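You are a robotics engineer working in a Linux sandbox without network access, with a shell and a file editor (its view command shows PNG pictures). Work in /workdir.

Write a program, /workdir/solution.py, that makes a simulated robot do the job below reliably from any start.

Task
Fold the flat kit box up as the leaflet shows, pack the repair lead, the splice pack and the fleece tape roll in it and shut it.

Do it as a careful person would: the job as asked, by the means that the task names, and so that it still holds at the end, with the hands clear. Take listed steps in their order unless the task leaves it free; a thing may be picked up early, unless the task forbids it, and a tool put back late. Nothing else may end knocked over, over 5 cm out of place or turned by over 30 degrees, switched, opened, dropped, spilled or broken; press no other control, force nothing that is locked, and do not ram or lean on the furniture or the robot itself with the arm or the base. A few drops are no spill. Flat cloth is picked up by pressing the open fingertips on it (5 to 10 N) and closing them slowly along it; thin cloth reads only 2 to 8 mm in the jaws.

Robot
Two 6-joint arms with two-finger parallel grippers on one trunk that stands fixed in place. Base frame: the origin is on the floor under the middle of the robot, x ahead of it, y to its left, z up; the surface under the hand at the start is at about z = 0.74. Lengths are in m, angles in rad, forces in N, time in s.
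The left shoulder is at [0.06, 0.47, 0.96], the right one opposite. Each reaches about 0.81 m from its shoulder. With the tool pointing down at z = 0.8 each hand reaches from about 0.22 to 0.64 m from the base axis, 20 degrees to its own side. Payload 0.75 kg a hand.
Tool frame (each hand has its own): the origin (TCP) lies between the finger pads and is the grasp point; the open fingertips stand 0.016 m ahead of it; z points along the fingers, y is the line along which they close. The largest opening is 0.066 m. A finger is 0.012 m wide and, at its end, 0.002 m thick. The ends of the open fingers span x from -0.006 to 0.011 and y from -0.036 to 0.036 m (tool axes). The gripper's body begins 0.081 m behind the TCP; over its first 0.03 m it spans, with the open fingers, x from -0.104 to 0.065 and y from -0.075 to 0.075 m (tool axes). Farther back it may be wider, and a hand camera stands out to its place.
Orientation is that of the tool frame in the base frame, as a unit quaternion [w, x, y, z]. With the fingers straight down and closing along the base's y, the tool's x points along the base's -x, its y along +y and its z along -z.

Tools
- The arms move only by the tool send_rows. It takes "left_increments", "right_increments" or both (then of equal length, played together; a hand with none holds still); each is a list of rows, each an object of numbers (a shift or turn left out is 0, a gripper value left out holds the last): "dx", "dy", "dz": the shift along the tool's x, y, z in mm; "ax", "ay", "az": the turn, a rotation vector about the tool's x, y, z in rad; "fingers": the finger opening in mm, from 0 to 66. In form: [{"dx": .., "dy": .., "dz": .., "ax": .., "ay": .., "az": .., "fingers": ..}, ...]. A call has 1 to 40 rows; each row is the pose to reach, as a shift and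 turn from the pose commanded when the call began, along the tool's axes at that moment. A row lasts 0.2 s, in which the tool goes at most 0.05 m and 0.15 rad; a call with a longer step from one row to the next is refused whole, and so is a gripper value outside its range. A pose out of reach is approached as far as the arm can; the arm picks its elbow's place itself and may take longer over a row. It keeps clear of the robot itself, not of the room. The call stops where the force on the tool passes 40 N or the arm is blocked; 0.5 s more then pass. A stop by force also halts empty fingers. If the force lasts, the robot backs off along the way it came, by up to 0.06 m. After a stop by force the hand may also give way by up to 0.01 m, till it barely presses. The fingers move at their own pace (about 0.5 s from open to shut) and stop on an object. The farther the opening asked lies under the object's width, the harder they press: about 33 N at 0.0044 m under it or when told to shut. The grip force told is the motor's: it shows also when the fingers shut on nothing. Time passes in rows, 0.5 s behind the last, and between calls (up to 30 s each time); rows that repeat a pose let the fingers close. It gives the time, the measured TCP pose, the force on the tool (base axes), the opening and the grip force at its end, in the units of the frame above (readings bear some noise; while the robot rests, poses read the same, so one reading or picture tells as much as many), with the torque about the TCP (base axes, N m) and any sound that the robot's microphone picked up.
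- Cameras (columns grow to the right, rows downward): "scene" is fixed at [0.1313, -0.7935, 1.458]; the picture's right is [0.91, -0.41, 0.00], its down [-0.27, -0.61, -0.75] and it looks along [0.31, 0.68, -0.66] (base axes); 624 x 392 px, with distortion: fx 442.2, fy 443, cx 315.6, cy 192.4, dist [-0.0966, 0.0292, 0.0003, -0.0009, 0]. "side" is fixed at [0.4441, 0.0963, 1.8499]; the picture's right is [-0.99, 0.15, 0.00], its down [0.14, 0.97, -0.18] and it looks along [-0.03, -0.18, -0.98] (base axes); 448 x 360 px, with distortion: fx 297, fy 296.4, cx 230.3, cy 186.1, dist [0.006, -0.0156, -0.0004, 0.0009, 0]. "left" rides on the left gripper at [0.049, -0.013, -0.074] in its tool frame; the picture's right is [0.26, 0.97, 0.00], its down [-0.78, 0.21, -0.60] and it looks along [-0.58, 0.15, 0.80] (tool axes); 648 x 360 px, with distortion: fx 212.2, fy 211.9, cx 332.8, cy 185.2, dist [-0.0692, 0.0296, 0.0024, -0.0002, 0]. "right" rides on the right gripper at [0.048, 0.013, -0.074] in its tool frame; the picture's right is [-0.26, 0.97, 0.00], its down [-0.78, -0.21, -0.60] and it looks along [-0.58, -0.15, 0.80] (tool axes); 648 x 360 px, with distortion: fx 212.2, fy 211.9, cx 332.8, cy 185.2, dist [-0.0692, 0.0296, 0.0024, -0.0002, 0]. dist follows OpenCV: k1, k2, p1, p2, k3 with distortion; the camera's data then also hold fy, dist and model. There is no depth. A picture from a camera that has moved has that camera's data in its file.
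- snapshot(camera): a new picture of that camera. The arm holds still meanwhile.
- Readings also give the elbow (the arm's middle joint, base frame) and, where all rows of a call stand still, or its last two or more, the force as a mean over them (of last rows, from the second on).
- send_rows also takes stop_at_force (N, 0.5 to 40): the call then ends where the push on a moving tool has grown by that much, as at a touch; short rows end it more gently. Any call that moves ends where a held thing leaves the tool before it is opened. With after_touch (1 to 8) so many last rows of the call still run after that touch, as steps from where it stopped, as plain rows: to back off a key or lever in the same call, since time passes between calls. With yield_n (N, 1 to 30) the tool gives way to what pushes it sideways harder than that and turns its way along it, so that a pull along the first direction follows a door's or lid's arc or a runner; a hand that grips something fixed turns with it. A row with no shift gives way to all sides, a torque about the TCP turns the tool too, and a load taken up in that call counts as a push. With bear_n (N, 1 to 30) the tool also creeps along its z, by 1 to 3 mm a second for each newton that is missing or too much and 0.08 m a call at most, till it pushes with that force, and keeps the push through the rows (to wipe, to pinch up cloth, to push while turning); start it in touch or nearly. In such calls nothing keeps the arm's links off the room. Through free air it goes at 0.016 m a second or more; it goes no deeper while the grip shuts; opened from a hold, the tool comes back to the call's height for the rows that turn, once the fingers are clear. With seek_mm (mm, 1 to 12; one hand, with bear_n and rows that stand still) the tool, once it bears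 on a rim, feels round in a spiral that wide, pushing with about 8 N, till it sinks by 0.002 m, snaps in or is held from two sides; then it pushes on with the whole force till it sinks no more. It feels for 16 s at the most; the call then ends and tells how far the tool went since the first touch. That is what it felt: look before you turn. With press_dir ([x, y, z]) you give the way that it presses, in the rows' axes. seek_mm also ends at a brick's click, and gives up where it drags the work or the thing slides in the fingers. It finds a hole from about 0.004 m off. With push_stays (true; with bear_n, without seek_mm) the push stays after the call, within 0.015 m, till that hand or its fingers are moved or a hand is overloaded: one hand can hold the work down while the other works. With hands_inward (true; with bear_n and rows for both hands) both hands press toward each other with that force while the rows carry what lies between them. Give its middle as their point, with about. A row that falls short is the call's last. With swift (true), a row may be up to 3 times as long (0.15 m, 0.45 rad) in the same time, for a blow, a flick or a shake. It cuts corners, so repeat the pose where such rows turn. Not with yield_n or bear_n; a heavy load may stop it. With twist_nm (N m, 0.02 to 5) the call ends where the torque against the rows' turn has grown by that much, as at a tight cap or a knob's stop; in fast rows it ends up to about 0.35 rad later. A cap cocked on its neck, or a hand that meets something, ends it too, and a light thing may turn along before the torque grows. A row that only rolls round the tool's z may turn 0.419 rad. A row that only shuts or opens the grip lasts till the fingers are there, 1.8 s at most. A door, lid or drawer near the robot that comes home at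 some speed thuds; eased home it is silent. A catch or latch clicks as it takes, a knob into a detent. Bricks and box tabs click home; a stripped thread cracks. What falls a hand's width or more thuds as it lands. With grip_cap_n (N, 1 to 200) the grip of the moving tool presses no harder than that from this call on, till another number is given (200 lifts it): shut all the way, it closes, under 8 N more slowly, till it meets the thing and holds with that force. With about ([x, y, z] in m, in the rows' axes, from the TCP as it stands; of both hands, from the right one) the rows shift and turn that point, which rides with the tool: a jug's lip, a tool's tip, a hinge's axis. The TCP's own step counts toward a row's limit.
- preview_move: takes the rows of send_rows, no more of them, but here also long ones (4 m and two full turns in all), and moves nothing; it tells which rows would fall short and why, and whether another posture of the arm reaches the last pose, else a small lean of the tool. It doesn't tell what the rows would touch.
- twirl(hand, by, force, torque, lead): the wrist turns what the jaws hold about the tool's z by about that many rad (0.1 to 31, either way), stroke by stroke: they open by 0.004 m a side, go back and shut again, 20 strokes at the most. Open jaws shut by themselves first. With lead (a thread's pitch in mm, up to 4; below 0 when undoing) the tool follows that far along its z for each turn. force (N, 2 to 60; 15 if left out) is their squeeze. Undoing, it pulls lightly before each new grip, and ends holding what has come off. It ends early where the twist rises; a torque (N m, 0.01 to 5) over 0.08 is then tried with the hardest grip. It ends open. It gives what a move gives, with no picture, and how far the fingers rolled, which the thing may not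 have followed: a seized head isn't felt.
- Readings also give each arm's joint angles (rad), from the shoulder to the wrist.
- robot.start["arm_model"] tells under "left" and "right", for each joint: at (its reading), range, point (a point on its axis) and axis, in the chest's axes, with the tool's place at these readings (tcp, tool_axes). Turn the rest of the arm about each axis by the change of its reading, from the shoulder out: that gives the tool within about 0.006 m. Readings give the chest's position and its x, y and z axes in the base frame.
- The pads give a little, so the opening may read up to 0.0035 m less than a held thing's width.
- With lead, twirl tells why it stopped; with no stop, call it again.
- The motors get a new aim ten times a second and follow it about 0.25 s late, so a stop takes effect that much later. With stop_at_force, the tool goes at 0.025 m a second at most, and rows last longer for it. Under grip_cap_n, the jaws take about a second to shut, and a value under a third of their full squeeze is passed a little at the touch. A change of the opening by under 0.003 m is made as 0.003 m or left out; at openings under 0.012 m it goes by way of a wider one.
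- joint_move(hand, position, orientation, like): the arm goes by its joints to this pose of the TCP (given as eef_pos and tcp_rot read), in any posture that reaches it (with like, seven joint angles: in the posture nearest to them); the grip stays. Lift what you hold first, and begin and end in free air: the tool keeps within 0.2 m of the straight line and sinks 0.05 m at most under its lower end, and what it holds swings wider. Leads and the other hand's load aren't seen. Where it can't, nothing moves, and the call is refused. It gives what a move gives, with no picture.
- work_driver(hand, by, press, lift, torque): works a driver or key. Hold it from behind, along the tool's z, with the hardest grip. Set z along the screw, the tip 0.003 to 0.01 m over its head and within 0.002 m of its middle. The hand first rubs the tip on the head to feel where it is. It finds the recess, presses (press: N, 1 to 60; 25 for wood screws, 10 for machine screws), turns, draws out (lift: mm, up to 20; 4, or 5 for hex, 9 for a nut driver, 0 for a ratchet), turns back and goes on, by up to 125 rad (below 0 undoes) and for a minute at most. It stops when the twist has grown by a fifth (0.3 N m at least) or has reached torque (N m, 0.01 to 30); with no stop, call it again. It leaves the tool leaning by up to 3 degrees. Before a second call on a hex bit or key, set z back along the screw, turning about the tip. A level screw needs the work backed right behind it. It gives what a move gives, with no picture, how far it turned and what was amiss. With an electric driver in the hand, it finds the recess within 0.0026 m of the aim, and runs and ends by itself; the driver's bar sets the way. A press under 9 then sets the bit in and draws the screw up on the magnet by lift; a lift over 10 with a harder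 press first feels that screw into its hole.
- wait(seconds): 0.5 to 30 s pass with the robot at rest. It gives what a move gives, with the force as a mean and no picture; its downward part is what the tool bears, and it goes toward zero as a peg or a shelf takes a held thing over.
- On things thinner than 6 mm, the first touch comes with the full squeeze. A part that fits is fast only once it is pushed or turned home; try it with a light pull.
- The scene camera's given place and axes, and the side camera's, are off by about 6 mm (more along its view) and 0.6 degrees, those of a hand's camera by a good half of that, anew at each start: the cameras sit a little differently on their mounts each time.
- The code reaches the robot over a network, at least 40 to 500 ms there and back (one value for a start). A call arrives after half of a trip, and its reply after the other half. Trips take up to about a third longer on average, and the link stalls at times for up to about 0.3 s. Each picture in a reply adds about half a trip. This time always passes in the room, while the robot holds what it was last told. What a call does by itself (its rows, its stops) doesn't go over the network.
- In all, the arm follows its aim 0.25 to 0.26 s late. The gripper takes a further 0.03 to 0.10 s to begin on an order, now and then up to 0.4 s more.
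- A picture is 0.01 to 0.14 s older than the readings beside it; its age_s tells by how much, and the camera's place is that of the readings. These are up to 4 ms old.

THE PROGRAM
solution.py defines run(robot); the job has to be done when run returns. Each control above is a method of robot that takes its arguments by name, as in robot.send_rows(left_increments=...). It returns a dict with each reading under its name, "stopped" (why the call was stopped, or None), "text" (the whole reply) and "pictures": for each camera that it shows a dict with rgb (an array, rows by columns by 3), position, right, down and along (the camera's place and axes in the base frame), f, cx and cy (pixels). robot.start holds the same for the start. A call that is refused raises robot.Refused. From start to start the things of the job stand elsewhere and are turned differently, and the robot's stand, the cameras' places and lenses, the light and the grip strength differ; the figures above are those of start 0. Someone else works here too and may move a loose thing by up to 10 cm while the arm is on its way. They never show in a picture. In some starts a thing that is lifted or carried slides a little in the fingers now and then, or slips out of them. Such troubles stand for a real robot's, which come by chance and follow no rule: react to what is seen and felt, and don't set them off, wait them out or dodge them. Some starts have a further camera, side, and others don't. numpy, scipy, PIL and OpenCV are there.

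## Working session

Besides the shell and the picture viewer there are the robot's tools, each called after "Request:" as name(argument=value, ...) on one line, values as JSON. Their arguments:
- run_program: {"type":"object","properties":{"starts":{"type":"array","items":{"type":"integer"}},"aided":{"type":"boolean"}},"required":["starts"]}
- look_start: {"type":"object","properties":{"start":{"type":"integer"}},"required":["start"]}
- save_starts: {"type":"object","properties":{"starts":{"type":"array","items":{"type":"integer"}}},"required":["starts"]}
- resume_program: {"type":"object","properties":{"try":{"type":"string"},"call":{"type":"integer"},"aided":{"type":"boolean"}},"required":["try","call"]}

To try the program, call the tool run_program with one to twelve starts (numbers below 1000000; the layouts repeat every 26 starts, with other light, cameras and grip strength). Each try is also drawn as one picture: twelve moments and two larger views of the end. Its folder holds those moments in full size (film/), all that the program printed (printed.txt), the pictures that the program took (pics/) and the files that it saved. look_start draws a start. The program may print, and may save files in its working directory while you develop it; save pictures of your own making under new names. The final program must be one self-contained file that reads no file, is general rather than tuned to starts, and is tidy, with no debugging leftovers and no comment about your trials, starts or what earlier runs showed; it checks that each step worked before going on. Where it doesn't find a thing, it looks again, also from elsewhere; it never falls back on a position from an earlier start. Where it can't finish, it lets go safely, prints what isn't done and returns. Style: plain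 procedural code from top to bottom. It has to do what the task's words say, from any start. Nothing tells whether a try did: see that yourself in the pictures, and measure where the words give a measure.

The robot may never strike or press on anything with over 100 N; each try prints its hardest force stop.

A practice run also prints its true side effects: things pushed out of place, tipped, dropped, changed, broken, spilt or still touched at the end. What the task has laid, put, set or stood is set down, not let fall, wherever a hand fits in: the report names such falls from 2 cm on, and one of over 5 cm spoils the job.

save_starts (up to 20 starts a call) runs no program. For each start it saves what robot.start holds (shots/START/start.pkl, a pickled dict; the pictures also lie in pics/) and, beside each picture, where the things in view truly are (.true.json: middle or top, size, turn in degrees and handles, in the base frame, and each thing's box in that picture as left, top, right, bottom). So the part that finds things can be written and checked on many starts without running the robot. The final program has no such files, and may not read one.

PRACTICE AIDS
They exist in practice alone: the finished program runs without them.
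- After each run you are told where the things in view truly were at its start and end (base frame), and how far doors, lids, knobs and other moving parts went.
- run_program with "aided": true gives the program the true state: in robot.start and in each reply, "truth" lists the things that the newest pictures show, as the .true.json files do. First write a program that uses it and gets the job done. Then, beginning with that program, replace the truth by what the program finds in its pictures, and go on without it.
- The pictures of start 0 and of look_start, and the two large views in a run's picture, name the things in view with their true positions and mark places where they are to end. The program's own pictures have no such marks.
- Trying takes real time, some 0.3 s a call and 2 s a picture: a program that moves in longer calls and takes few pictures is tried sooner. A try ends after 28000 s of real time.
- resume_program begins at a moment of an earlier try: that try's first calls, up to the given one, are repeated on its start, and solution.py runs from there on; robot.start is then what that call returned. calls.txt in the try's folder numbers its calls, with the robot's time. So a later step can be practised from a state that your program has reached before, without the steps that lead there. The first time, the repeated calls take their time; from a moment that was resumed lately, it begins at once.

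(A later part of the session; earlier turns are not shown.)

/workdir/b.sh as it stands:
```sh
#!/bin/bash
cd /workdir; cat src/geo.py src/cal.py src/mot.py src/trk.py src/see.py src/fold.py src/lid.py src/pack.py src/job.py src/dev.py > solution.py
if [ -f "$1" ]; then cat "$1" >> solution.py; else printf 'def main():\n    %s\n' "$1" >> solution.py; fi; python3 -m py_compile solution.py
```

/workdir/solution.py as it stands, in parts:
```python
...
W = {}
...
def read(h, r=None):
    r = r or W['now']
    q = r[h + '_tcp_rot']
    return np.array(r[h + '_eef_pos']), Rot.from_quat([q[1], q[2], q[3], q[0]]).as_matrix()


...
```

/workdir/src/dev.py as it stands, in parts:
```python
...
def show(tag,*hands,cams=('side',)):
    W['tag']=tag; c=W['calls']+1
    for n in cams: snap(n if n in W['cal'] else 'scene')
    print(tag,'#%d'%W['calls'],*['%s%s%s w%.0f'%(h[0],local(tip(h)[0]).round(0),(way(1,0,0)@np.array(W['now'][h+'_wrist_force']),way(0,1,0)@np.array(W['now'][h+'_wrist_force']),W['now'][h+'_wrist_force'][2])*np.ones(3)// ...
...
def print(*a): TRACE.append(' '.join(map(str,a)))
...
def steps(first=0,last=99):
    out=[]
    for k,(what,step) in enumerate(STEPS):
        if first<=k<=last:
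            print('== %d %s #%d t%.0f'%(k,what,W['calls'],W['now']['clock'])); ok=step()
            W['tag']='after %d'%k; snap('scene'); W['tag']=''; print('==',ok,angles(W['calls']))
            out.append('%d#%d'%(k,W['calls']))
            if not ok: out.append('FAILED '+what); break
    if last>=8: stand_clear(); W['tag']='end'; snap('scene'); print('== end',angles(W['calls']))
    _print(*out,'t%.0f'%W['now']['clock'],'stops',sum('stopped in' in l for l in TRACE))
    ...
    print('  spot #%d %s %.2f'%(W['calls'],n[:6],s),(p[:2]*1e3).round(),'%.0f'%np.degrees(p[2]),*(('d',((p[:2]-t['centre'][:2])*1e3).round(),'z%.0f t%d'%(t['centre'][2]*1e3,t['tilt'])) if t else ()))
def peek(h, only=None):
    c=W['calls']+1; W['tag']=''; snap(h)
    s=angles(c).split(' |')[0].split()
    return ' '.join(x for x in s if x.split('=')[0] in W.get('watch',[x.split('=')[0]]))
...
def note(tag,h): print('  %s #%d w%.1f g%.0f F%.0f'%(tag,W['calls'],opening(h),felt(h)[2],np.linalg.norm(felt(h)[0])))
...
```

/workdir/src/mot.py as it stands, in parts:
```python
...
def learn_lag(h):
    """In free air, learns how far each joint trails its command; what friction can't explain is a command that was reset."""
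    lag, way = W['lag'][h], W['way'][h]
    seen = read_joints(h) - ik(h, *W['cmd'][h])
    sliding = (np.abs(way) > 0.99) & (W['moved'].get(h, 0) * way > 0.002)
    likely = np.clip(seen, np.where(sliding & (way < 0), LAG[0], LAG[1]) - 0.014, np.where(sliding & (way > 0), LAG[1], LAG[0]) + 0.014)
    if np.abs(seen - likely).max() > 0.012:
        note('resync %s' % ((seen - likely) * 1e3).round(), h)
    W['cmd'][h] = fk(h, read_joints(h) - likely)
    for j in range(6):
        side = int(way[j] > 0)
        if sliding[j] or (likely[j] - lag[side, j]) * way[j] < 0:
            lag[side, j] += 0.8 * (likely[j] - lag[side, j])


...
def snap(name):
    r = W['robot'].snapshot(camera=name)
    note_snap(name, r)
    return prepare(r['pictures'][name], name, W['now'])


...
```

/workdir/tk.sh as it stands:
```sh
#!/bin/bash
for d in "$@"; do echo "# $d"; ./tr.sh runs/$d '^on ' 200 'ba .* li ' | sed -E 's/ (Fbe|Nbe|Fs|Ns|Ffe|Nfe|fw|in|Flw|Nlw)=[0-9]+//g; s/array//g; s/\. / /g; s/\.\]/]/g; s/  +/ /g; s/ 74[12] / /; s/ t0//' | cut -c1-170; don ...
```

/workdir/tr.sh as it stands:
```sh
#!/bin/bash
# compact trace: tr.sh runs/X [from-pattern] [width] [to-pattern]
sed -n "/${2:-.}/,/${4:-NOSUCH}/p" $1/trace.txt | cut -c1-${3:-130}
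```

Request:
resume_program(try="062_start8", call=677, aided=true)

```text
start 8: the program ran to its end; ended at 1102 s after 68 calls; force stops 0; side effects: none; picture: runs/065_start8/film.png
truly, at the start (base frame, m): flat kit box middle [0.457, -0.111, 0.741], turned 36.0 degrees; repair lead middle [0.344, 0.404, 0.75], turned 124.0 degrees; flat kit box inside top [0.456, -0.11, 0.743], turned 36.0 degrees; splice pack middle [0.474, 0.462, 0.751], turned -110.0 degrees; fleece tape roll middle [0.457, -0.417, 0.749], turned 39.0 degrees; flat kit box left back ear middle [0.282, -0.084, 0.741], turned to 0.0 degrees (shut 90.0, open 0.0); flat kit box left side middle [0.356, -0.186, 0.741], turned to 0.0 degrees (shut 90.0, open 0.0); flat kit box back wall middle [0.382, -0.01, 0.741], turned to -0.0 degrees (shut 90.0, open 0.0); flat kit box right lid wing middle [0.403, 0.159, 0.741], turned to 0.0 degrees (shut 90.0, open 0.0); flat kit box lid flap middle [0.243, 0.181, 0.741], turned to 0.0 degrees (shut 90.0, open 0.0); flat kit box lid middle [0.311, 0.087, 0.741], turned to -0.0 degrees (shut 90.0, open 0.0); flat kit box left lid wing middle [0.216, 0.021, 0.741], turned to 0.0 degrees (shut 90.0, open 0.0); flat kit box left front ear middle [0.431, -0.288, 0.741], turned to 0.0 degrees (shut 90.0, open 0.0); flat kit box front wall middle [0.531, -0.213, 0.741], turned to -0.0 degrees (shut 90.0, open 0.0); flat kit box right back ear middle [0.484, 0.064, 0.741], turned to 0.0 degrees (shut 90.0, open 0.0); flat kit box right side middle [0.558, -0.037, 0.741], turned to 0.0 degrees (shut 90.0, open 0.0)
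truly, at the end (base frame, m): flat kit box inside top [0.396, -0.003, 0.743], turned 0.0 degrees; flat kit box wall top middle [0.397, -0.104, 0.79], turned to 82.2 degrees (shut 90.0, open 0.0); flat kit box front wall middle [0.397, -0.107, 0.766], turned to 89.5 degrees (shut 90.0, open 0.0); flat kit box inner wall middle [0.397, -0.1, 0.767], turned to 96.9 degrees (shut 90.0, open 0.0); flat kit box back wall middle [0.395, 0.098, 0.766], turned to 87.5 degrees (shut 90.0, open 0.0); harness clip middle [0.779, -0.496, 0.752], turned -20.0 degrees
truly, parts that move: flat kit box left back ear turns from 90 (shut) to 0 (open) degrees: 0 at the start, 0 to 90.8 on the way, 89.4 at the end; flat kit box left side turns from 90 (shut) to 0 (open) degrees: 0 at the start, 0 to 90.4 on the way, 90.4 at the end; flat kit box back wall turns from 90 (shut) to 0 (open) degrees: -0 at the start, -0 to 90.6 on the way, 87.5 at the end; flat kit box right lid wing turns from 90 (shut) to 0 (open) degrees: 0 at the start, 0 to 95.1 on the way, 94.7 at the end; flat kit box lid flap turns from 90 (shut) to 0 (open) degrees: 0 at the start, 0 to 115.1 on the way, 85.3 at the end; flat kit box lid turns from 90 (shut) to 0 (open) degrees: -0 at the start, -0.9 to 94.5 on the way, 94.4 at the end; flat kit box left lid wing turns from 90 (shut) to 0 (open) degrees: 0 at the start, 0 to 93.5 on the way, 93.3 at the end; flat kit box left front ear turns from 90 (shut) to 0 (open) degrees: 0 at the start, 0 to 0 on the way, 0 at the end
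8#738 t1102 stops 0
```

Request:
resume_program(try="062_start4", call=701, aided=true)

```text
start 4: the program ran to its end; ended at 1132 s after 66 calls; force stops 0; side effects: none; picture: runs/066_start4/film.png
truly, at the start (base frame, m): flat kit box middle [0.429, 0.088, 0.741], turned 178.0 degrees; repair lead middle [0.377, 0.385, 0.75], turned 107.0 degrees; flat kit box inside top [0.429, 0.086, 0.743], turned 178.0 degrees; splice pack middle [0.652, 0.447, 0.751], turned -143.0 degrees; fleece tape roll middle [0.464, -0.412, 0.749], turned -22.0 degrees; flat kit box right back ear middle [0.3, -0.033, 0.741], turned to 0.0 degrees (shut 90.0, open 0.0); flat kit box back wall middle [0.425, -0.038, 0.741], turned to -0.0 degrees (shut 90.0, open 0.0); flat kit box right lid wing middle [0.305, -0.158, 0.741], turned to 0.0 degrees (shut 90.0, open 0.0); flat kit box lid middle [0.421, -0.158, 0.741], turned to 0.0 degrees (shut 90.0, open 0.0); flat kit box right side middle [0.303, 0.092, 0.741], turned to 0.0 degrees (shut 90.0, open 0.0); flat kit box inner wall middle [0.435, 0.268, 0.741], turned to 0.0 degrees (shut 90.0, open 0.0); flat kit box wall top middle [0.434, 0.241, 0.741], turned to -0.0 degrees (shut 90.0, open 0.0); flat kit box left back ear middle [0.551, -0.041, 0.741], turned to 0.0 degrees (shut 90.0, open 0.0); flat kit box left lid wing middle [0.537, -0.165, 0.741], turned to 0.0 degrees (shut 90.0, open 0.0); flat kit box front wall middle [0.433, 0.214, 0.741], turned to -0.0 degrees (shut 90.0, open 0.0); flat kit box lid flap middle [0.418, -0.274, 0.741], turned to 0.0 degrees (shut 90.0, open 0.0)
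truly, at the end (base frame, m): flat kit box middle [0.41, 0.007, 0.741], turned -180.0 degrees; flat kit box inside top [0.41, 0.005, 0.743], turned -180.0 degrees; flat kit box wall top middle [0.41, 0.105, 0.79], turned to 81.2 degrees (shut 90.0, open 0.0); flat kit box front wall middle [0.41, 0.109, 0.766], turned to 89.5 degrees (shut 90.0, open 0.0); flat kit box inner wall middle [0.41, 0.102, 0.767], turned to 97.9 degrees (shut 90.0, open 0.0); flat kit box back wall middle [0.411, -0.096, 0.766], turned to 87.5 degrees (shut 90.0, open 0.0); harness clip middle [0.779, -0.496, 0.752], turned -20.0 degrees
truly, parts that move: flat kit box right back ear turns from 90 (shut) to 0 (open) degrees: 0 at the start, 0 to 92.2 on the way, 89.5 at the end; flat kit box back wall turns from 90 (shut) to 0 (open) degrees: -0 at the start, -0 to 90.6 on the way, 87.5 at the end; flat kit box right lid wing turns from 90 (shut) to 0 (open) degrees: 0 at the start, 0 to 93.4 on the way, 93.3 at the end; flat kit box lid turns from 90 (shut) to 0 (open) degrees: 0 at the start, -1 to 94.5 on the way, 94.4 at the end; flat kit box right side turns from 90 (shut) to 0 (open) degrees: 0 at the start, 0 to 90.8 on the way, 90.7 at the end; flat kit box inner wall turns from 90 (shut) to 0 (open) degrees: 0 at the start, 0 to 99.2 on the way, 97.9 at the end; flat kit box wall top turns from 90 (shut) to 0 (open) degrees: -0 at the start, -0 to 81.3 on the way, 81.2 at the end; flat kit box left back ear turns from 90 (shut) to 0 (open) degrees: 0 at the start, 0 to 90.8 on the way, 89.5 at the end
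8#760 t1132 stops 0
```

```bash
cd /workdir && ./tk.sh $(ls runs | tail -2) | grep -vE "^(on|stop)" | tail -32; ls runs/066_start4/film | tail -3
```

```text
# 065_start8
tuck #712 r[ 2 -84 92][-11 -13 1] w43 bw=90 flap=67 lid=73 top=82 |397 -6 0
tuck #714 r[ 2 -78 95][11 8 -4] w41 bw=90 flap=84 lid=73 top=82 |397 -7 0
tuck #716 r[ 1 -74 94][12 5 -5] w35 bw=89 flap=102 lid=73 top=82 |397 -7 0
tuck #718 r[ 0 -72 87][ 1 -4 6] w33 bw=88 flap=114 lid=76 top=82 |396 -7 0
tuck #720 r[ 1 -73 80][ 0 -2 5] w33 bw=88 flap=114 lid=79 top=82 |396 -7 0
tuck #723 r[ 0 -74 73][ -5 -10 3] w28 bw=86 flap=114 lid=83 top=82 |396 -7 0
tuck #726 r[ 1 -74 70][ -9 -13 4] w26 bw=87 flap=113 lid=85 top=82 |396 -5 0
off #728 r[ -1 -94 68][-11 -11 2] w60 bw=87 flap=90 lid=86 top=82 |396 -6 0
home #730 r[ -3 -101 41][-8 -9 5] w60 bw=88 flap=85 lid=94 top=82 |395 -6 0
free #734 r[ 0 -96 125][-2 -1 -6] w60 bw=88 flap=85 lid=94 top=82 |396 -5 0
fit #737 q0.75 399 -2 0.5 d3 3 0.5 ba 85/88 li 92/94
# 066_start4
tuck #736 l[ 4 -82 93][-12 -12 1] w43 bw=90 flap=67 lid=73 top=81 |409 4 180
tuck #738 l[ -0 -79 88][12 9 -4] w40 bw=90 flap=83 lid=74 top=81 |407 4 180
tuck #740 l[ -0 -73 88][12 5 -5] w35 bw=90 flap=104 lid=75 top=81 |407 4 180
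tuck #742 l[ 1 -70 87][ 1 -3 5] w33 bw=88 flap=116 lid=77 top=81 |408 4 180
tuck #744 l[ -0 -71 81][ 2 -1 4] w32 bw=88 flap=115 lid=79 top=81 |407 4 180
tuck #746 l[ 4 -71 76][-13 -14 5] w28 bw=88 flap=118 lid=81 top=81 |411 4 179
tuck #748 l[ 4 -73 69][-11 -13 3] w26 bw=88 flap=121 lid=84 top=81 |411 4 179
off #750 l[ 2 -95 66][-11 -11 1] w60 bw=88 flap=92 lid=85 top=81 |411 6 180
home #752 l[ -1 -101 41][-12 -13 6] w59 bw=88 flap=85 lid=94 top=81 |410 7 -180
free #756 l[ -0 -98 120][ 2 2 -7] w60 bw=88 flap=85 lid=94 top=81 |410 7 -180
fit #759 q0.81 406 6 179.7 d-4 -1 -0.3 ba 84/88 li 93/94
09_1132s.png
10_1132s.png
11_1132s.png
```

```bash
cd /workdir && python3 - <<'P'
import pickle,cv2,numpy as np
L=pickle.load(open('runs/066_start4/log.pkl','rb'))
S=[e for e in L if e[0]=='snap']
print([(e[5],e[1]) for e in S[-5:]])
sc=S[-1][2]['rgb'][...,::-1]
a=cv2.resize(sc[170:330,170:380],None,fx=3,fy=3,interpolation=cv2.INTER_CUBIC)
b=cv2.resize(S[-4][2]['rgb'][120:280,230:440,::-1],None,fx=3,fy=3,interpolation=cv2.INTER_CUBIC)
cv2.imwrite('v/a.jpg',np.hstack([a,b]))
P
```

```text
[(756, 'side'), (758, 'left'), (759, 'right'), (760, 'scene'), (767, 'scene')]
```

View /workdir/v/a.jpg

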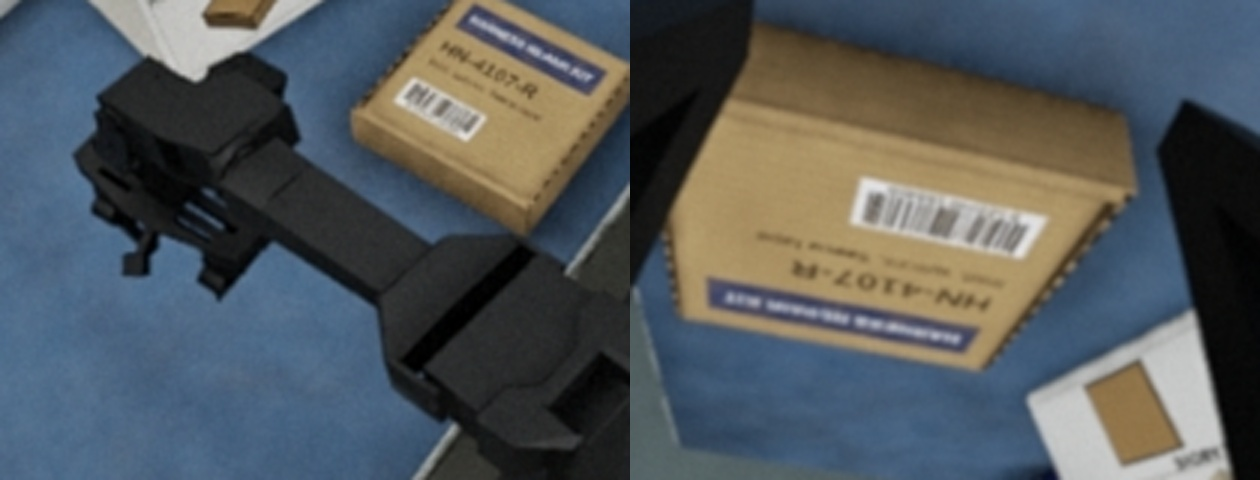

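```bash
cd /workdir && python3 - <<'P'
d=open('src/dev.py').read()
d=d.replace("    for n in cams: snap(","    for n in cams*(not QUIET): snap(")
d=d.replace("def peek(h, only=None):\n","def peek(h, only=None):\n    if QUIET: return ''\n")
d="QUIET=False\n"+d
d=d.replace("W['tag']='after %d'%k; snap('scene'); W['tag']=''","W['tag']='after %d'%k; snap('scene'); W['tag']=''")
d+='''
def quiet():
    global QUIET; QUIET=True
'''
open('src/dev.py','w').write(d)
P
cat > mk.py <<'P'
"""Builds the clean solution.py from src."""
import re
text=''
for f in ('geo','cal','mot','trk','see','fold','lid','pack','job'):
    text+=open('/workdir/src/%s.py'%f).read().strip('\n')+'\n\n\n'
out=[]
for l in text.split('\n'):
    if re.match(r"\s*(note\w*|show)\(",l) or l.startswith(('import pickle','LOG =','np.set_printoptions')): continue
    out.append(l)
text='\n'.join(out).rstrip('\n')+'\n'
open('/workdir/solution.py','w').write(text)
compile(text,'solution.py','exec')
P
grep -n "note" src/{cal,mot,trk,see,fold,lid,pack,job}.py | grep -B0 -E "resync" ; python3 - <<'P'
s=open('/workdir/src/mot.py').read()
s=s.replace('''    if np.abs(seen - likely).max() > 0.012:
        note('resync %s' % ((seen - likely) * 1e3).round(), h)
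''','''    note_resync(seen - likely, h)
''')
open('/workdir/src/mot.py','w').write(s)
open('/workdir/src/dev.py','a').write('''def note_resync(d,h):
    if np.abs(d).max()>0.012: note('resync %s' % (d*1e3).round(), h)
''')
P
python3 mk.py && cp solution.py clean_066.py && wc -l solution.py && ./b.sh 'quiet(); steps(0,8)'
```

```text
src/mot.py:106:        note('resync %s' % ((seen - likely) * 1e3).round(), h)
1648 solution.py
```

Request:
run_program(starts=[11,12,14,15,16,18,19,22], aided=true)

```text
start 11: the program ran to its end; ended at 1264 s after 707 calls; force stops 2, the hardest at 40 N; side effects: none; picture: runs/067_start11/film.png
truly, at the start (base frame, m): flat kit box middle [0.445, 0.111, 0.741], turned 161.0 degrees; repair lead middle [0.361, 0.432, 0.75], turned -170.0 degrees; flat kit box inside top [0.445, 0.109, 0.743], turned 161.0 degrees; splice pack middle [0.651, 0.46, 0.751], turned 76.0 degrees; fleece tape roll middle [0.471, -0.293, 0.749], turned 35.0 degrees; flat kit box right front ear middle [0.367, 0.272, 0.741], turned to -0.0 degrees (shut 90.0, open 0.0); flat kit box right back ear middle [0.286, 0.033, 0.741], turned to 0.0 degrees (shut 90.0, open 0.0); flat kit box wall top middle [0.494, 0.256, 0.741], turned to -0.0 degrees (shut 90.0, open 0.0); flat kit box front wall middle [0.485, 0.23, 0.741], turned to -0.0 degrees (shut 90.0, open 0.0); flat kit box right lid wing middle [0.255, -0.088, 0.741], turned to 0.0 degrees (shut 90.0, open 0.0); flat kit box right side middle [0.326, 0.151, 0.741], turned to 0.0 degrees (shut 90.0, open 0.0); flat kit box inner wall middle [0.503, 0.281, 0.741], turned to 0.0 degrees (shut 90.0, open 0.0); flat kit box back wall middle [0.405, -0.008, 0.741],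 turned to -0.0 degrees (shut 90.0, open 0.0); flat kit box lid middle [0.366, -0.122, 0.741], turned to 0.0 degrees (shut 90.0, open 0.0); flat kit box lid flap middle [0.329, -0.232, 0.741], turned to 0.0 degrees (shut 90.0, open 0.0); flat kit box left back ear middle [0.524, -0.048, 0.741], turned to 0.0 degrees (shut 90.0, open 0.0)
truly, at the end (base frame, m): flat kit box middle [0.399, 0.001, 0.741], turned 179.0 degrees; repair lead middle [0.353, -0.002, 0.753], turned 90.0 degrees; splice pack middle [0.438, 0.04, 0.754], turned -92.0 degrees; fleece tape roll middle [0.433, -0.047, 0.752], turned 93.0 degrees; flat kit box wall top middle [0.401, 0.099, 0.79], turned to 81.5 degrees (shut 90.0, open 0.0); flat kit box front wall middle [0.401, 0.103, 0.766], turned to 89.5 degrees (shut 90.0, open 0.0); flat kit box back wall middle [0.398, -0.102, 0.766], turned to 87.5 degrees (shut 90.0, open 0.0); flat kit box inner wall middle [0.401, 0.095, 0.767], turned to 97.6 degrees (shut 90.0, open 0.0); flat kit box left front ear middle [0.473, 0.098, 0.766], turned to 89.6 degrees (shut 90.0, open 0.0); flat kit box left back ear middle [0.473, -0.099, 0.766], turned to 89.4 degrees (shut 90.0, open 0.0); flat kit box lid flap middle [0.401, 0.091, 0.763], turned to 85.3 degrees (shut 90.0, open 0.0); flat kit box right front ear middle [0.329, 0.1, 0.765], turned to 89.6 degrees (shut 90.0, open 0.0); flat kit box right back ear middle [0.323, -0.097, 0.765], turned to 89.4 degrees (shut 90.0, open 0.0); harness clip middle [0.779, -0.496, 0.752], turned -20.0 degrees
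truly, parts that move: flat kit box right front ear turns from 90 (shut) to 0 (open) degrees: -0 at the start, -19.5 to 138.4 on the way, 89.6 at the end; flat kit box right back ear turns from 90 (shut) to 0 (open) degrees: 0 at the start, -19.5 to 154.5 on the way, 89.4 at the end; flat kit box wall top turns from 90 (shut) to 0 (open) degrees: -0 at the start, -0 to 98.2 on the way, 81.5 at the end; flat kit box front wall turns from 90 (shut) to 0 (open) degrees: -0 at the start, -0.1 to 90.6 on the way, 89.5 at the end; flat kit box right lid wing turns from 90 (shut) to 0 (open) degrees: 0 at the start, 0 to 159.8 on the way, 95 at the end; flat kit box right side turns from 90 (shut) to 0 (open) degrees: 0 at the start, 0 to 143.1 on the way, 90.1 at the end; flat kit box inner wall turns from 90 (shut) to 0 (open) degrees: 0 at the start, 0 to 107.3 on the way, 97.6 at the end; flat kit box back wall turns from 90 (shut) to 0 (open) degrees: -0 at the start, -12.7 to 90.6 on the way, 87.5 at the end
0#16 1#92 2#242 3#305 4#370 5#559 6#593 7#660 8#700 t1263 stops 2

start 12: the program ran to its end; ended at 1101 s after 610 calls; force stops 0; side effects: none; picture: runs/067_start12/film.png
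truly, at the start (base frame, m): flat kit box middle [0.403, 0.143, 0.741], turned 159.0 degrees; repair lead middle [0.589, 0.449, 0.75], turned 13.0 degrees; flat kit box inside top [0.403, 0.141, 0.743], turned 159.0 degrees; splice pack middle [0.329, 0.453, 0.751], turned 126.0 degrees; fleece tape roll middle [0.473, -0.42, 0.749], turned 28.0 degrees; flat kit box back wall middle [0.357, 0.026, 0.741], turned to -0.0 degrees (shut 90.0, open 0.0); flat kit box lid middle [0.314, -0.087, 0.741], turned to 0.0 degrees (shut 90.0, open 0.0); flat kit box right back ear middle [0.241, 0.072, 0.741], turned to 0.0 degrees (shut 90.0, open 0.0); flat kit box right lid wing middle [0.205, -0.048, 0.741], turned to 0.0 degrees (shut 90.0, open 0.0); flat kit box left lid wing middle [0.421, -0.132, 0.741], turned to 0.0 degrees (shut 90.0, open 0.0); flat kit box left back ear middle [0.475, -0.019, 0.741], turned to 0.0 degrees (shut 90.0, open 0.0); flat kit box lid flap middle [0.272, -0.195, 0.741], turned to 0.0 degrees (shut 90.0, open 0.0); flat kit box inner wall middle [0.469, 0.31, 0.741], turned to 0.0 degrees (shut 90.0, open 0.0); flat kit box right side middle [0.286, 0.188, 0.741], turned to 0.0 degrees (shut 90.0, open 0.0); flat kit box wall top middle [0.459, 0.285, 0.741], turned to -0.0 degrees (shut 90.0, open 0.0); flat kit box front wall middle [0.449, 0.26, 0.741], turned to -0.0 degrees (shut 90.0, open 0.0)
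truly, at the end (base frame, m): flat kit box middle [0.401, 0.01, 0.741], turned -180.0 degrees; repair lead middle [0.362, 0.001, 0.753], turned -88.0 degrees; flat kit box inside top [0.401, 0.008, 0.743], turned -180.0 degrees; splice pack middle [0.442, 0.047, 0.754], turned 91.0 degrees; fleece tape roll middle [0.441, -0.041, 0.752], turned 111.0 degrees; flat kit box wall top middle [0.4, 0.109, 0.79], turned to 80.6 degrees (shut 90.0, open 0.0); flat kit box front wall middle [0.4, 0.112, 0.766], turned to 89.5 degrees (shut 90.0, open 0.0); flat kit box inner wall middle [0.4, 0.105, 0.767], turned to 98.5 degrees (shut 90.0, open 0.0); flat kit box left front ear middle [0.473, 0.109, 0.765], turned to 89.6 degrees (shut 90.0, open 0.0); flat kit box back wall middle [0.402, -0.093, 0.766], turned to 87.5 degrees (shut 90.0, open 0.0); flat kit box lid flap middle [0.401, 0.1, 0.763], turned to 85.4 degrees (shut 90.0, open 0.0); flat kit box right front ear middle [0.328, 0.108, 0.765], turned to 89.6 degrees (shut 90.0, open 0.0); flat kit box left back ear middle [0.476, -0.088, 0.765], turned to 89.4 degrees (shut 90.0, open 0.0); flat kit box right back ear middle [0.328, -0.089, 0.765], turned to 89.4 degrees (shut 90.0, open 0.0); harness clip middle [0.779, -0.446, 0.752], turned -20.0 degrees
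truly, parts that move: flat kit box back wall turns from 90 (shut) to 0 (open) degrees: -0 at the start, -11 to 90.6 on the way, 87.5 at the end; flat kit box lid turns from 90 (shut) to 0 (open) degrees: 0 at the start, -5.6 to 94.5 on the way, 94.4 at the end; flat kit box right back ear turns from 90 (shut) to 0 (open) degrees: 0 at the start, -22.4 to 156.2 on the way, 89.4 at the end; flat kit box right lid wing turns from 90 (shut) to 0 (open) degrees: 0 at the start, -0.1 to 157.9 on the way, 93.9 at the end; flat kit box left lid wing turns from 90 (shut) to 0 (open) degrees: 0 at the start, 0 to 158.7 on the way, 93.8 at the end; flat kit box left back ear turns from 90 (shut) to 0 (open) degrees: 0 at the start, -71.5 to 161.4 on the way, 89.4 at the end; flat kit box lid flap turns from 90 (shut) to 0 (open) degrees: 0 at the start, 0 to 129 on the way, 85.4 at the end; flat kit box inner wall turns from 90 (shut) to 0 (open) degrees: 0 at the start, 0 to 110.6 on the way, 98.5 at the end
0#16 1#45 2#153 3#216 4#296 5#462 6#496 7#563 8#603 t1100 stops 0

start 14: the program ran to its end; ended at 1164 s after 709 calls; force stops 0; side effects: none; picture: runs/067_start14/film.png
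truly, at the start (base frame, m): flat kit box middle [0.488, 0.023, 0.741], turned 166.0 degrees; repair lead middle [0.338, 0.304, 0.75], turned 79.0 degrees; flat kit box inside top [0.488, 0.021, 0.743], turned 166.0 degrees; splice pack middle [0.618, 0.282, 0.751], turned -45.0 degrees; fleece tape roll middle [0.571, -0.482, 0.749], turned 54.0 degrees; flat kit box right back ear middle [0.336, -0.068, 0.741], turned to 0.0 degrees (shut 90.0, open 0.0); flat kit box right lid wing middle [0.315, -0.191, 0.741], turned to 0.0 degrees (shut 90.0, open 0.0); flat kit box back wall middle [0.458, -0.099, 0.741], turned to -0.0 degrees (shut 90.0, open 0.0); flat kit box right front ear middle [0.397, 0.177, 0.741], turned to -0.0 degrees (shut 90.0, open 0.0); flat kit box right side middle [0.366, 0.053, 0.741], turned to 0.0 degrees (shut 90.0, open 0.0); flat kit box lid middle [0.429, -0.216, 0.741], turned to 0.0 degrees (shut 90.0, open 0.0); flat kit box front wall middle [0.519, 0.145, 0.741], turned to -0.0 degrees (shut 90.0, open 0.0); flat kit box wall top middle [0.525, 0.171, 0.741], turned to -0.0 degrees (shut 90.0, open 0.0); flat kit box inner wall middle [0.532, 0.197, 0.741], turned to 0.0 degrees (shut 90.0, open 0.0); flat kit box left back ear middle [0.58, -0.129, 0.741], turned to 0.0 degrees (shut 90.0, open 0.0); flat kit box lid flap middle [0.401, -0.329, 0.741], turned to 0.0 degrees (shut 90.0, open 0.0)
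truly, at the end (base frame, m): flat kit box middle [0.416, -0.007, 0.741], turned 179.0 degrees; repair lead middle [0.379, -0.023, 0.753], turned -91.0 degrees; splice pack middle [0.464, 0.024, 0.754], turned -90.0 degrees; fleece tape roll middle [0.46, -0.052, 0.752], turned 143.0 degrees; flat kit box wall top middle [0.418, 0.092, 0.79], turned to 82.6 degrees (shut 90.0, open 0.0); flat kit box front wall middle [0.418, 0.095, 0.766], turned to 89.5 degrees (shut 90.0, open 0.0); flat kit box back wall middle [0.414, -0.11, 0.766], turned to 87.5 degrees (shut 90.0, open 0.0); flat kit box inner wall middle [0.418, 0.088, 0.767], turned to 96.5 degrees (shut 90.0, open 0.0); flat kit box left back ear middle [0.488, -0.107, 0.765], turned to 89.4 degrees (shut 90.0, open 0.0); flat kit box left front ear middle [0.491, 0.09, 0.765], turned to 89.6 degrees (shut 90.0, open 0.0); flat kit box right front ear middle [0.346, 0.093, 0.766], turned to 89.6 degrees (shut 90.0, open 0.0); flat kit box lid flap middle [0.418, 0.083, 0.763], turned to 85.3 degrees (shut 90.0, open 0.0); flat kit box right back ear middle [0.339, -0.104, 0.766], turned to 89.4 degrees (shut 90.0, open 0.0)
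truly, parts that move: flat kit box right back ear turns from 90 (shut) to 0 (open) degrees: 0 at the start, -29 to 158.1 on the way, 89.4 at the end; flat kit box right lid wing turns from 90 (shut) to 0 (open) degrees: 0 at the start, 0 to 153.7 on the way, 91 at the end; flat kit box back wall turns from 90 (shut) to 0 (open) degrees: -0 at the start, -11.5 to 90.6 on the way, 87.5 at the end; flat kit box right front ear turns from 90 (shut) to 0 (open) degrees: -0 at the start, -29.1 to 140.4 on the way, 89.6 at the end; flat kit box right side turns from 90 (shut) to 0 (open) degrees: 0 at the start, -0.1 to 147 on the way, 89.9 at the end; flat kit box lid turns from 90 (shut) to 0 (open) degrees: 0 at the start, -7.5 to 94.5 on the way, 94.4 at the end; flat kit box front wall turns from 90 (shut) to 0 (open) degrees: -0 at the start, -0.1 to 90.7 on the way, 89.5 at the end; flat kit box wall top turns from 90 (shut) to 0 (open) degrees: -0 at the start, -0 to 98.1 on the way, 82.6 at the end
0#16 1#104 2#254 3#317 4#383 5#539 6#573 7#662 8#702 t1164 stops 0

start 15: the program ran to its end; ended at 1150 s after 690 calls; force stops 1, the hardest at 40 N; side effects: none; picture: runs/067_start15/film.png
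truly, at the start (base frame, m): flat kit box middle [0.471, 0.046, 0.741], turned -178.0 degrees; repair lead middle [0.36, 0.432, 0.75], turned -108.0 degrees; flat kit box inside top [0.471, 0.045, 0.743], turned -178.0 degrees; splice pack middle [0.634, 0.454, 0.751], turned 158.0 degrees; fleece tape roll middle [0.329, -0.409, 0.749], turned -38.0 degrees; flat kit box right back ear middle [0.351, -0.084, 0.741], turned to 0.0 degrees (shut 90.0, open 0.0); flat kit box right side middle [0.346, 0.041, 0.741], turned to 0.0 degrees (shut 90.0, open 0.0); flat kit box right front ear middle [0.341, 0.169, 0.741], turned to -0.0 degrees (shut 90.0, open 0.0); flat kit box right lid wing middle [0.365, -0.208, 0.741], turned to 0.0 degrees (shut 90.0, open 0.0); flat kit box inner wall middle [0.464, 0.226, 0.741], turned to 0.0 degrees (shut 90.0, open 0.0); flat kit box wall top middle [0.465, 0.199, 0.741], turned to -0.0 degrees (shut 90.0, open 0.0); flat kit box back wall middle [0.476, -0.079, 0.741], turned to -0.0 degrees (shut 90.0, open 0.0); flat kit box front wall middle [0.466, 0.172, 0.741], turned to -0.0 degrees (shut 90.0, open 0.0); flat kit box lid middle [0.481, -0.2, 0.741], turned to 0.0 degrees (shut 90.0, open 0.0); flat kit box left front ear middle [0.592, 0.179, 0.741], turned to -0.0 degrees (shut 90.0, open 0.0); flat kit box left back ear middle [0.601, -0.074, 0.741], turned to 0.0 degrees (shut 90.0, open 0.0)
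truly, at the end (base frame, m): flat kit box middle [0.402, -0.002, 0.741], turned 180.0 degrees; repair lead middle [0.365, -0.003, 0.753], turned 89.0 degrees; splice pack middle [0.444, 0.027, 0.754], turned 90.0 degrees; fleece tape roll middle [0.44, -0.049, 0.752], turned 40.0 degrees; flat kit box wall top middle [0.403, 0.096, 0.79], turned to 81.4 degrees (shut 90.0, open 0.0); flat kit box front wall middle [0.403, 0.099, 0.766], turned to 89.5 degrees (shut 90.0, open 0.0); flat kit box inner wall middle [0.403, 0.092, 0.767], turned to 97.6 degrees (shut 90.0, open 0.0); flat kit box left front ear middle [0.475, 0.096, 0.766], turned to 89.6 degrees (shut 90.0, open 0.0); flat kit box back wall middle [0.401, -0.105, 0.766], turned to 87.5 degrees (shut 90.0, open 0.0); flat kit box lid flap middle [0.403, 0.088, 0.763], turned to 85.3 degrees (shut 90.0, open 0.0); flat kit box right front ear middle [0.33, 0.096, 0.766], turned to 89.6 degrees (shut 90.0, open 0.0); flat kit box left back ear middle [0.476, -0.101, 0.766], turned to 89.4 degrees (shut 90.0, open 0.0); flat kit box right back ear middle [0.327, -0.1, 0.766], turned to 89.4 degrees (shut 90.0, open 0.0); harness clip middle [0.779, -0.496, 0.752], turned -20.0 degrees
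truly, parts that move: flat kit box right back ear turns from 90 (shut) to 0 (open) degrees: 0 at the start, -27.9 to 155.2 on the way, 89.4 at the end; flat kit box right side turns from 90 (shut) to 0 (open) degrees: 0 at the start, 0 to 146.4 on the way, 89.8 at the end; flat kit box right front ear turns from 90 (shut) to 0 (open) degrees: -0 at the start, -27.9 to 137.8 on the way, 89.6 at the end; flat kit box right lid wing turns from 90 (shut) to 0 (open) degrees: 0 at the start, -0.1 to 157.6 on the way, 93.5 at the end; flat kit box inner wall turns from 90 (shut) to 0 (open) degrees: 0 at the start, 0 to 108.1 on the way, 97.6 at the end; flat kit box wall top turns from 90 (shut) to 0 (open) degrees: -0 at the start, -0 to 98.2 on the way, 81.4 at the end; flat kit box back wall turns from 90 (shut) to 0 (open) degrees: -0 at the start, -12.9 to 90.6 on the way, 87.5 at the end; flat kit box front wall turns from 90 (shut) to 0 (open) degrees: -0 at the start, -0.1 to 90.8 on the way, 89.5 at the end
0#16 1#45 2#195 3#258 4#324 5#512 6#546 7#643 8#683 t1149 stops 1

start 16: the program ran to its end; ended at 1282 s after 661 calls; force stops 0; side effects: none; picture: runs/067_start16/film.png
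truly, at the start (base frame, m): flat kit box middle [0.412, 0.199, 0.741], turned 169.0 degrees; repair lead middle [0.4, 0.54, 0.75], turned 107.0 degrees; flat kit box inside top [0.412, 0.197, 0.743], turned 169.0 degrees; splice pack middle [0.598, 0.429, 0.751], turned -45.0 degrees; fleece tape roll middle [0.446, -0.381, 0.749], turned 82.0 degrees; flat kit box right lid wing middle [0.25, -0.023, 0.741], turned to 0.0 degrees (shut 90.0, open 0.0); flat kit box lid middle [0.364, -0.043, 0.741], turned to 0.0 degrees (shut 90.0, open 0.0); flat kit box right back ear middle [0.265, 0.1, 0.741], turned to 0.0 degrees (shut 90.0, open 0.0); flat kit box back wall middle [0.388, 0.076, 0.741], turned to -0.0 degrees (shut 90.0, open 0.0); flat kit box lid flap middle [0.342, -0.157, 0.741], turned to 0.0 degrees (shut 90.0, open 0.0); flat kit box right front ear middle [0.314, 0.348, 0.741], turned to -0.0 degrees (shut 90.0, open 0.0); flat kit box left lid wing middle [0.477, -0.068, 0.741], turned to 0.0 degrees (shut 90.0, open 0.0); flat kit box inner wall middle [0.447, 0.376, 0.741], turned to 0.0 degrees (shut 90.0, open 0.0); flat kit box wall top middle [0.442, 0.349, 0.741], turned to -0.0 degrees (shut 90.0, open 0.0); flat kit box front wall middle [0.437, 0.322, 0.741], turned to -0.0 degrees (shut 90.0, open 0.0); flat kit box right side middle [0.289, 0.223, 0.741], turned to 0.0 degrees (shut 90.0, open 0.0)
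truly, at the end (base frame, m): flat kit box middle [0.408, 0.006, 0.741], turned -179.0 degrees; flat kit box inside top [0.408, 0.004, 0.743], turned -179.0 degrees; splice pack middle [0.446, 0.05, 0.754], turned -88.0 degrees; fleece tape roll middle [0.443, -0.041, 0.752], turned 152.0 degrees; flat kit box wall top middle [0.407, 0.105, 0.79], turned to 81.4 degrees (shut 90.0, open 0.0); flat kit box front wall middle [0.407, 0.108, 0.766], turned to 89.5 degrees (shut 90.0, open 0.0); flat kit box inner wall middle [0.407, 0.101, 0.767], turned to 97.7 degrees (shut 90.0, open 0.0); flat kit box left front ear middle [0.479, 0.105, 0.766], turned to 89.6 degrees (shut 90.0, open 0.0); flat kit box lid flap middle [0.407, 0.096, 0.763], turned to 85.3 degrees (shut 90.0, open 0.0); flat kit box right front ear middle [0.335, 0.104, 0.765], turned to 89.6 degrees (shut 90.0, open 0.0); flat kit box back wall middle [0.409, -0.096, 0.766], turned to 87.5 degrees (shut 90.0, open 0.0); flat kit box left back ear middle [0.484, -0.091, 0.765], turned to 89.4 degrees (shut 90.0, open 0.0); flat kit box right back ear middle [0.335, -0.093, 0.765], turned to 89.5 degrees (shut 90.0, open 0.0); harness clip middle [0.779, -0.446, 0.752], turned -20.0 degrees
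truly, parts that move: flat kit box right lid wing turns from 90 (shut) to 0 (open) degrees: 0 at the start, 0 to 159.6 on the way, 95 at the end; flat kit box lid turns from 90 (shut) to 0 (open) degrees: 0 at the start, -9 to 94.4 on the way, 94.4 at the end; flat kit box right back ear turns from 90 (shut) to 0 (open) degrees: 0 at the start, -24.1 to 157.7 on the way, 89.5 at the end; flat kit box back wall turns from 90 (shut) to 0 (open) degrees: -0 at the start, -13.9 to 90.6 on the way, 87.5 at the end; flat kit box lid flap turns from 90 (shut) to 0 (open) degrees: 0 at the start, 0 to 117.2 on the way, 85.3 at the end; flat kit box right front ear turns from 90 (shut) to 0 (open) degrees: -0 at the start, -24.1 to 139.5 on the way, 89.6 at the end; flat kit box left lid wing turns from 90 (shut) to 0 (open) degrees: 0 at the start, 0 to 160.9 on the way, 95.3 at the end; flat kit box inner wall turns from 90 (shut) to 0 (open) degrees: 0 at the start, -0.1 to 110.1 on the way, 97.7 at the end
0#16 1#63 2#218 3#281 4#347 5#513 6#547 7#614 8#654 t1281 stops 0

start 18: the program ran to its end; ended at 1140 s after 713 calls; force stops 3, the hardest at 47 N; side effects: none; picture: runs/067_start18/film.png
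truly, at the start (base frame, m): flat kit box middle [0.461, 0.086, 0.741], turned 154.0 degrees; repair lead middle [0.386, 0.356, 0.75], turned -122.0 degrees; flat kit box inside top [0.46, 0.084, 0.743], turned 154.0 degrees; splice pack middle [0.614, 0.34, 0.751], turned -151.0 degrees; fleece tape roll middle [0.453, -0.506, 0.749], turned 57.0 degrees; flat kit box lid middle [0.354, -0.136, 0.741], turned to 0.0 degrees (shut 90.0, open 0.0); flat kit box back wall middle [0.406, -0.027, 0.741], turned to -0.0 degrees (shut 90.0, open 0.0); flat kit box right lid wing middle [0.248, -0.088, 0.741], turned to 0.0 degrees (shut 90.0, open 0.0); flat kit box right back ear middle [0.294, 0.028, 0.741], turned to 0.0 degrees (shut 90.0, open 0.0); flat kit box left lid wing middle [0.456, -0.189, 0.741], turned to 0.0 degrees (shut 90.0, open 0.0); flat kit box lid flap middle [0.303, -0.24, 0.741], turned to 0.0 degrees (shut 90.0, open 0.0); flat kit box right front ear middle [0.404, 0.255, 0.741], turned to -0.0 degrees (shut 90.0, open 0.0); flat kit box left back ear middle [0.519, -0.082, 0.741], turned to 0.0 degrees (shut 90.0, open 0.0); flat kit box wall top middle [0.528, 0.224, 0.741], turned to -0.0 degrees (shut 90.0, open 0.0); flat kit box front wall middle [0.516, 0.199, 0.741], turned to -0.0 degrees (shut 90.0, open 0.0); flat kit box inner wall middle [0.54, 0.248, 0.741], turned to 0.0 degrees (shut 90.0, open 0.0)
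truly, at the end (base frame, m): flat kit box middle [0.407, 0.007, 0.741], turned 179.0 degrees; repair lead middle [0.364, 0.005, 0.753], turned 92.0 degrees; flat kit box inside top [0.407, 0.005, 0.743], turned 179.0 degrees; splice pack middle [0.446, 0.044, 0.754], turned 90.0 degrees; fleece tape roll middle [0.447, -0.042, 0.752], turned 152.0 degrees; flat kit box wall top middle [0.408, 0.106, 0.79], turned to 82.5 degrees (shut 90.0, open 0.0); flat kit box front wall middle [0.408, 0.109, 0.766], turned to 89.5 degrees (shut 90.0, open 0.0); flat kit box back wall middle [0.406, -0.095, 0.766], turned to 87.5 degrees (shut 90.0, open 0.0); flat kit box inner wall middle [0.408, 0.102, 0.767], turned to 96.6 degrees (shut 90.0, open 0.0); flat kit box left front ear middle [0.48, 0.105, 0.766], turned to 89.6 degrees (shut 90.0, open 0.0); flat kit box left back ear middle [0.481, -0.092, 0.766], turned to 89.4 degrees (shut 90.0, open 0.0); flat kit box lid flap middle [0.408, 0.097, 0.763], turned to 85.3 degrees (shut 90.0, open 0.0); flat kit box right front ear middle [0.336, 0.106, 0.765], turned to 89.6 degrees (shut 90.0, open 0.0); flat kit box right back ear middle [0.332, -0.09, 0.765], turned to 89.4 degrees (shut 90.0, open 0.0)
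truly, parts that move: flat kit box lid turns from 90 (shut) to 0 (open) degrees: 0 at the start, -8.1 to 94.5 on the way, 94.4 at the end; flat kit box back wall turns from 90 (shut) to 0 (open) degrees: -0 at the start, -12.7 to 90.5 on the way, 87.5 at the end; flat kit box right lid wing turns from 90 (shut) to 0 (open) degrees: 0 at the start, 0 to 156.2 on the way, 92.7 at the end; flat kit box right back ear turns from 90 (shut) to 0 (open) degrees: 0 at the start, -27.9 to 151.9 on the way, 89.4 at the end; flat kit box left lid wing turns from 90 (shut) to 0 (open) degrees: 0 at the start, 0 to 163.9 on the way, 96.6 at the end; flat kit box lid flap turns from 90 (shut) to 0 (open) degrees: 0 at the start, 0 to 117.2 on the way, 85.3 at the end; flat kit box right front ear turns from 90 (shut) to 0 (open) degrees: -0 at the start, -27.9 to 136.1 on the way, 89.6 at the end; flat kit box left back ear turns from 90 (shut) to 0 (open) degrees: 0 at the start, -68.3 to 163.3 on the way, 89.4 at the end
0#16 1#113 2#268 3#331 4#397 5#564 6#598 7#665 8#706 t1140 stops 3

start 19: the program ran to its end; ended at 1268 s after 748 calls; force stops 0; side effects: none; picture: runs/067_start19/film.png
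truly, at the start (base frame, m): flat kit box middle [0.415, 0.074, 0.741], turned 149.0 degrees; repair lead middle [0.46, 0.403, 0.75], turned 179.0 degrees; flat kit box inside top [0.414, 0.072, 0.743], turned 149.0 degrees; splice pack middle [0.579, 0.333, 0.751], turned -19.0 degrees; fleece tape roll middle [0.375, -0.357, 0.749], turned -12.0 degrees; flat kit box right front ear middle [0.374, 0.248, 0.741], turned to -0.0 degrees (shut 90.0, open 0.0); flat kit box right side middle [0.308, 0.139, 0.741], turned to 0.0 degrees (shut 90.0, open 0.0); flat kit box front wall middle [0.48, 0.181, 0.741], turned to -0.0 degrees (shut 90.0, open 0.0); flat kit box back wall middle [0.349, -0.034, 0.741], turned to -0.0 degrees (shut 90.0, open 0.0); flat kit box wall top middle [0.495, 0.204, 0.741], turned to -0.0 degrees (shut 90.0, open 0.0); flat kit box right back ear middle [0.243, 0.032, 0.741], turned to 0.0 degrees (shut 90.0, open 0.0); flat kit box lid middle [0.287, -0.137, 0.741], turned to 0.0 degrees (shut 90.0, open 0.0); flat kit box inner wall middle [0.509, 0.227, 0.741], turned to 0.0 degrees (shut 90.0, open 0.0); flat kit box right lid wing middle [0.186, -0.079, 0.741], turned to 0.0 degrees (shut 90.0, open 0.0); flat kit box left back ear middle [0.457, -0.099, 0.741], turned to 0.0 degrees (shut 90.0, open 0.0); flat kit box left lid wing middle [0.384, -0.2, 0.741], turned to 0.0 degrees (shut 90.0, open 0.0)
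truly, at the end (base frame, m): flat kit box middle [0.41, 0.003, 0.741], turned -180.0 degrees; repair lead middle [0.365, -0.001, 0.753], turned 92.0 degrees; flat kit box inside top [0.41, 0.001, 0.743], turned -180.0 degrees; splice pack middle [0.447, 0.038, 0.754], turned -89.0 degrees; fleece tape roll middle [0.447, -0.047, 0.752], turned 48.0 degrees; flat kit box wall top middle [0.409, 0.102, 0.79], turned to 81.3 degrees (shut 90.0, open 0.0); flat kit box front wall middle [0.409, 0.105, 0.766], turned to 89.5 degrees (shut 90.0, open 0.0); flat kit box inner wall middle [0.409, 0.098, 0.767], turned to 97.7 degrees (shut 90.0, open 0.0); flat kit box back wall middle [0.41, -0.1, 0.766], turned to 87.5 degrees (shut 90.0, open 0.0); flat kit box left front ear middle [0.481, 0.102, 0.765], turned to 89.6 degrees (shut 90.0, open 0.0); flat kit box lid flap middle [0.409, 0.093, 0.763], turned to 85.3 degrees (shut 90.0, open 0.0); flat kit box right front ear middle [0.337, 0.101, 0.765], turned to 89.6 degrees (shut 90.0, open 0.0); flat kit box left back ear middle [0.484, -0.095, 0.765], turned to 89.5 degrees (shut 90.0, open 0.0); flat kit box right back ear middle [0.336, -0.096, 0.765], turned to 89.4 degrees (shut 90.0, open 0.0); harness clip middle [0.729, -0.546, 0.752], turned -20.0 degrees; parts bin middle [0.75, -0.57, 0.79], turned -88.0 degrees
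truly, parts that move: flat kit box right front ear turns from 90 (shut) to 0 (open) degrees: -0 at the start, -24.3 to 139 on the way, 89.6 at the end; flat kit box right side turns from 90 (shut) to 0 (open) degrees: 0 at the start, 0 to 144.8 on the way, 90.3 at the end; flat kit box front wall turns from 90 (shut) to 0 (open) degrees: -0 at the start, -0.1 to 90.6 on the way, 89.5 at the end; flat kit box back wall turns from 90 (shut) to 0 (open) degrees: -0 at the start, -12.7 to 90.6 on the way, 87.5 at the end; flat kit box wall top turns from 90 (shut) to 0 (open) degrees: -0 at the start, -0 to 98.5 on the way, 81.3 at the end; flat kit box right back ear turns from 90 (shut) to 0 (open) degrees: 0 at the start, -24.2 to 153.5 on the way, 89.4 at the end; flat kit box lid turns from 90 (shut) to 0 (open) degrees: 0 at the start, -9.8 to 94.5 on the way, 94.4 at the end; flat kit box inner wall turns from 90 (shut) to 0 (open) degrees: 0 at the start, 0 to 110.6 on the way, 97.7 at the end
0#16 1#104 2#287 3#350 4#423 5#601 6#635 7#702 8#741 t1267 stops 0

start 22: the program ran to its end; ended at 1005 s after 613 calls; force stops 0; side effects: none; picture: runs/067_start22/film.png
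truly, at the start (base frame, m): flat kit box middle [0.431, 0.03, 0.741], turned -169.0 degrees; repair lead middle [0.462, 0.407, 0.75], turned -80.0 degrees; flat kit box inside top [0.432, 0.028, 0.743], turned -169.0 degrees; splice pack middle [0.329, 0.299, 0.751], turned 135.0 degrees; fleece tape roll middle [0.341, -0.488, 0.749], turned -92.0 degrees; flat kit box inner wall middle [0.397, 0.207, 0.741], turned to 0.0 degrees (shut 90.0, open 0.0); flat kit box right back ear middle [0.332, -0.117, 0.741], turned to 0.0 degrees (shut 90.0, open 0.0); flat kit box wall top middle [0.402, 0.181, 0.741], turned to -0.0 degrees (shut 90.0, open 0.0); flat kit box front wall middle [0.408, 0.154, 0.741], turned to -0.0 degrees (shut 90.0, open 0.0); flat kit box back wall middle [0.455, -0.093, 0.741], turned to -0.0 degrees (shut 90.0, open 0.0); flat kit box right side middle [0.308, 0.006, 0.741], turned to 0.0 degrees (shut 90.0, open 0.0); flat kit box right lid wing middle [0.365, -0.237, 0.741], turned to 0.0 degrees (shut 90.0, open 0.0); flat kit box left front ear middle [0.531, 0.179, 0.741], turned to -0.0 degrees (shut 90.0, open 0.0); flat kit box right front ear middle [0.284, 0.131, 0.741], turned to -0.0 degrees (shut 90.0, open 0.0); flat kit box lid middle [0.478, -0.212, 0.741], turned to 0.0 degrees (shut 90.0, open 0.0); flat kit box left back ear middle [0.578, -0.069, 0.741], turned to 0.0 degrees (shut 90.0, open 0.0)
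truly, at the end (base frame, m): flat kit box middle [0.406, 0.0, 0.741], turned 179.0 degrees; repair lead middle [0.364, -0.009, 0.753], turned 90.0 degrees; flat kit box inside top [0.406, -0.002, 0.743], turned 179.0 degrees; splice pack middle [0.448, 0.036, 0.754], turned -91.0 degrees; fleece tape roll middle [0.446, -0.049, 0.752], turned 0.0 degrees; flat kit box wall top middle [0.408, 0.098, 0.79], turned to 80.5 degrees (shut 90.0, open 0.0); flat kit box back wall middle [0.405, -0.103, 0.766], turned to 87.5 degrees (shut 90.0, open 0.0); flat kit box front wall middle [0.408, 0.101, 0.766], turned to 89.5 degrees (shut 90.0, open 0.0); flat kit box inner wall middle [0.408, 0.094, 0.767], turned to 98.5 degrees (shut 90.0, open 0.0); flat kit box left back ear middle [0.479, -0.1, 0.766], turned to 89.4 degrees (shut 90.0, open 0.0); flat kit box left front ear middle [0.48, 0.097, 0.766], turned to 89.6 degrees (shut 90.0, open 0.0); flat kit box lid flap middle [0.408, 0.09, 0.763], turned to 85.3 degrees (shut 90.0, open 0.0); flat kit box right front ear middle [0.336, 0.099, 0.765], turned to 89.6 degrees (shut 90.0, open 0.0); flat kit box right back ear middle [0.33, -0.098, 0.765], turned to 89.5 degrees (shut 90.0, open 0.0)
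truly, parts that move: flat kit box inner wall turns from 90 (shut) to 0 (open) degrees: 0 at the start, 0 to 110 on the way, 98.5 at the end; flat kit box right back ear turns from 90 (shut) to 0 (open) degrees: 0 at the start, -27.9 to 153.6 on the way, 89.5 at the end; flat kit box wall top turns from 90 (shut) to 0 (open) degrees: -0 at the start, -0.1 to 98.6 on the way, 80.5 at the end; flat kit box front wall turns from 90 (shut) to 0 (open) degrees: -0 at the start, -0.1 to 90.6 on the way, 89.5 at the end; flat kit box back wall turns from 90 (shut) to 0 (open) degrees: -0 at the start, -12.3 to 90.6 on the way, 87.5 at the end; flat kit box right side turns from 90 (shut) to 0 (open) degrees: 0 at the start, 0 to 146.3 on the way, 90.6 at the end; flat kit box right lid wing turns from 90 (shut) to 0 (open) degrees: 0 at the start, 0 to 158.7 on the way, 94.1 at the end; flat kit box left front ear turns from 90 (shut) to 0 (open) degrees: -0 at the start, -30.6 to 143.7 on the way, 89.6 at the end
0#16 1#63 2#173 3#236 4#309 5#465 6#499 7#566 8#606 t1005 stops 0
```

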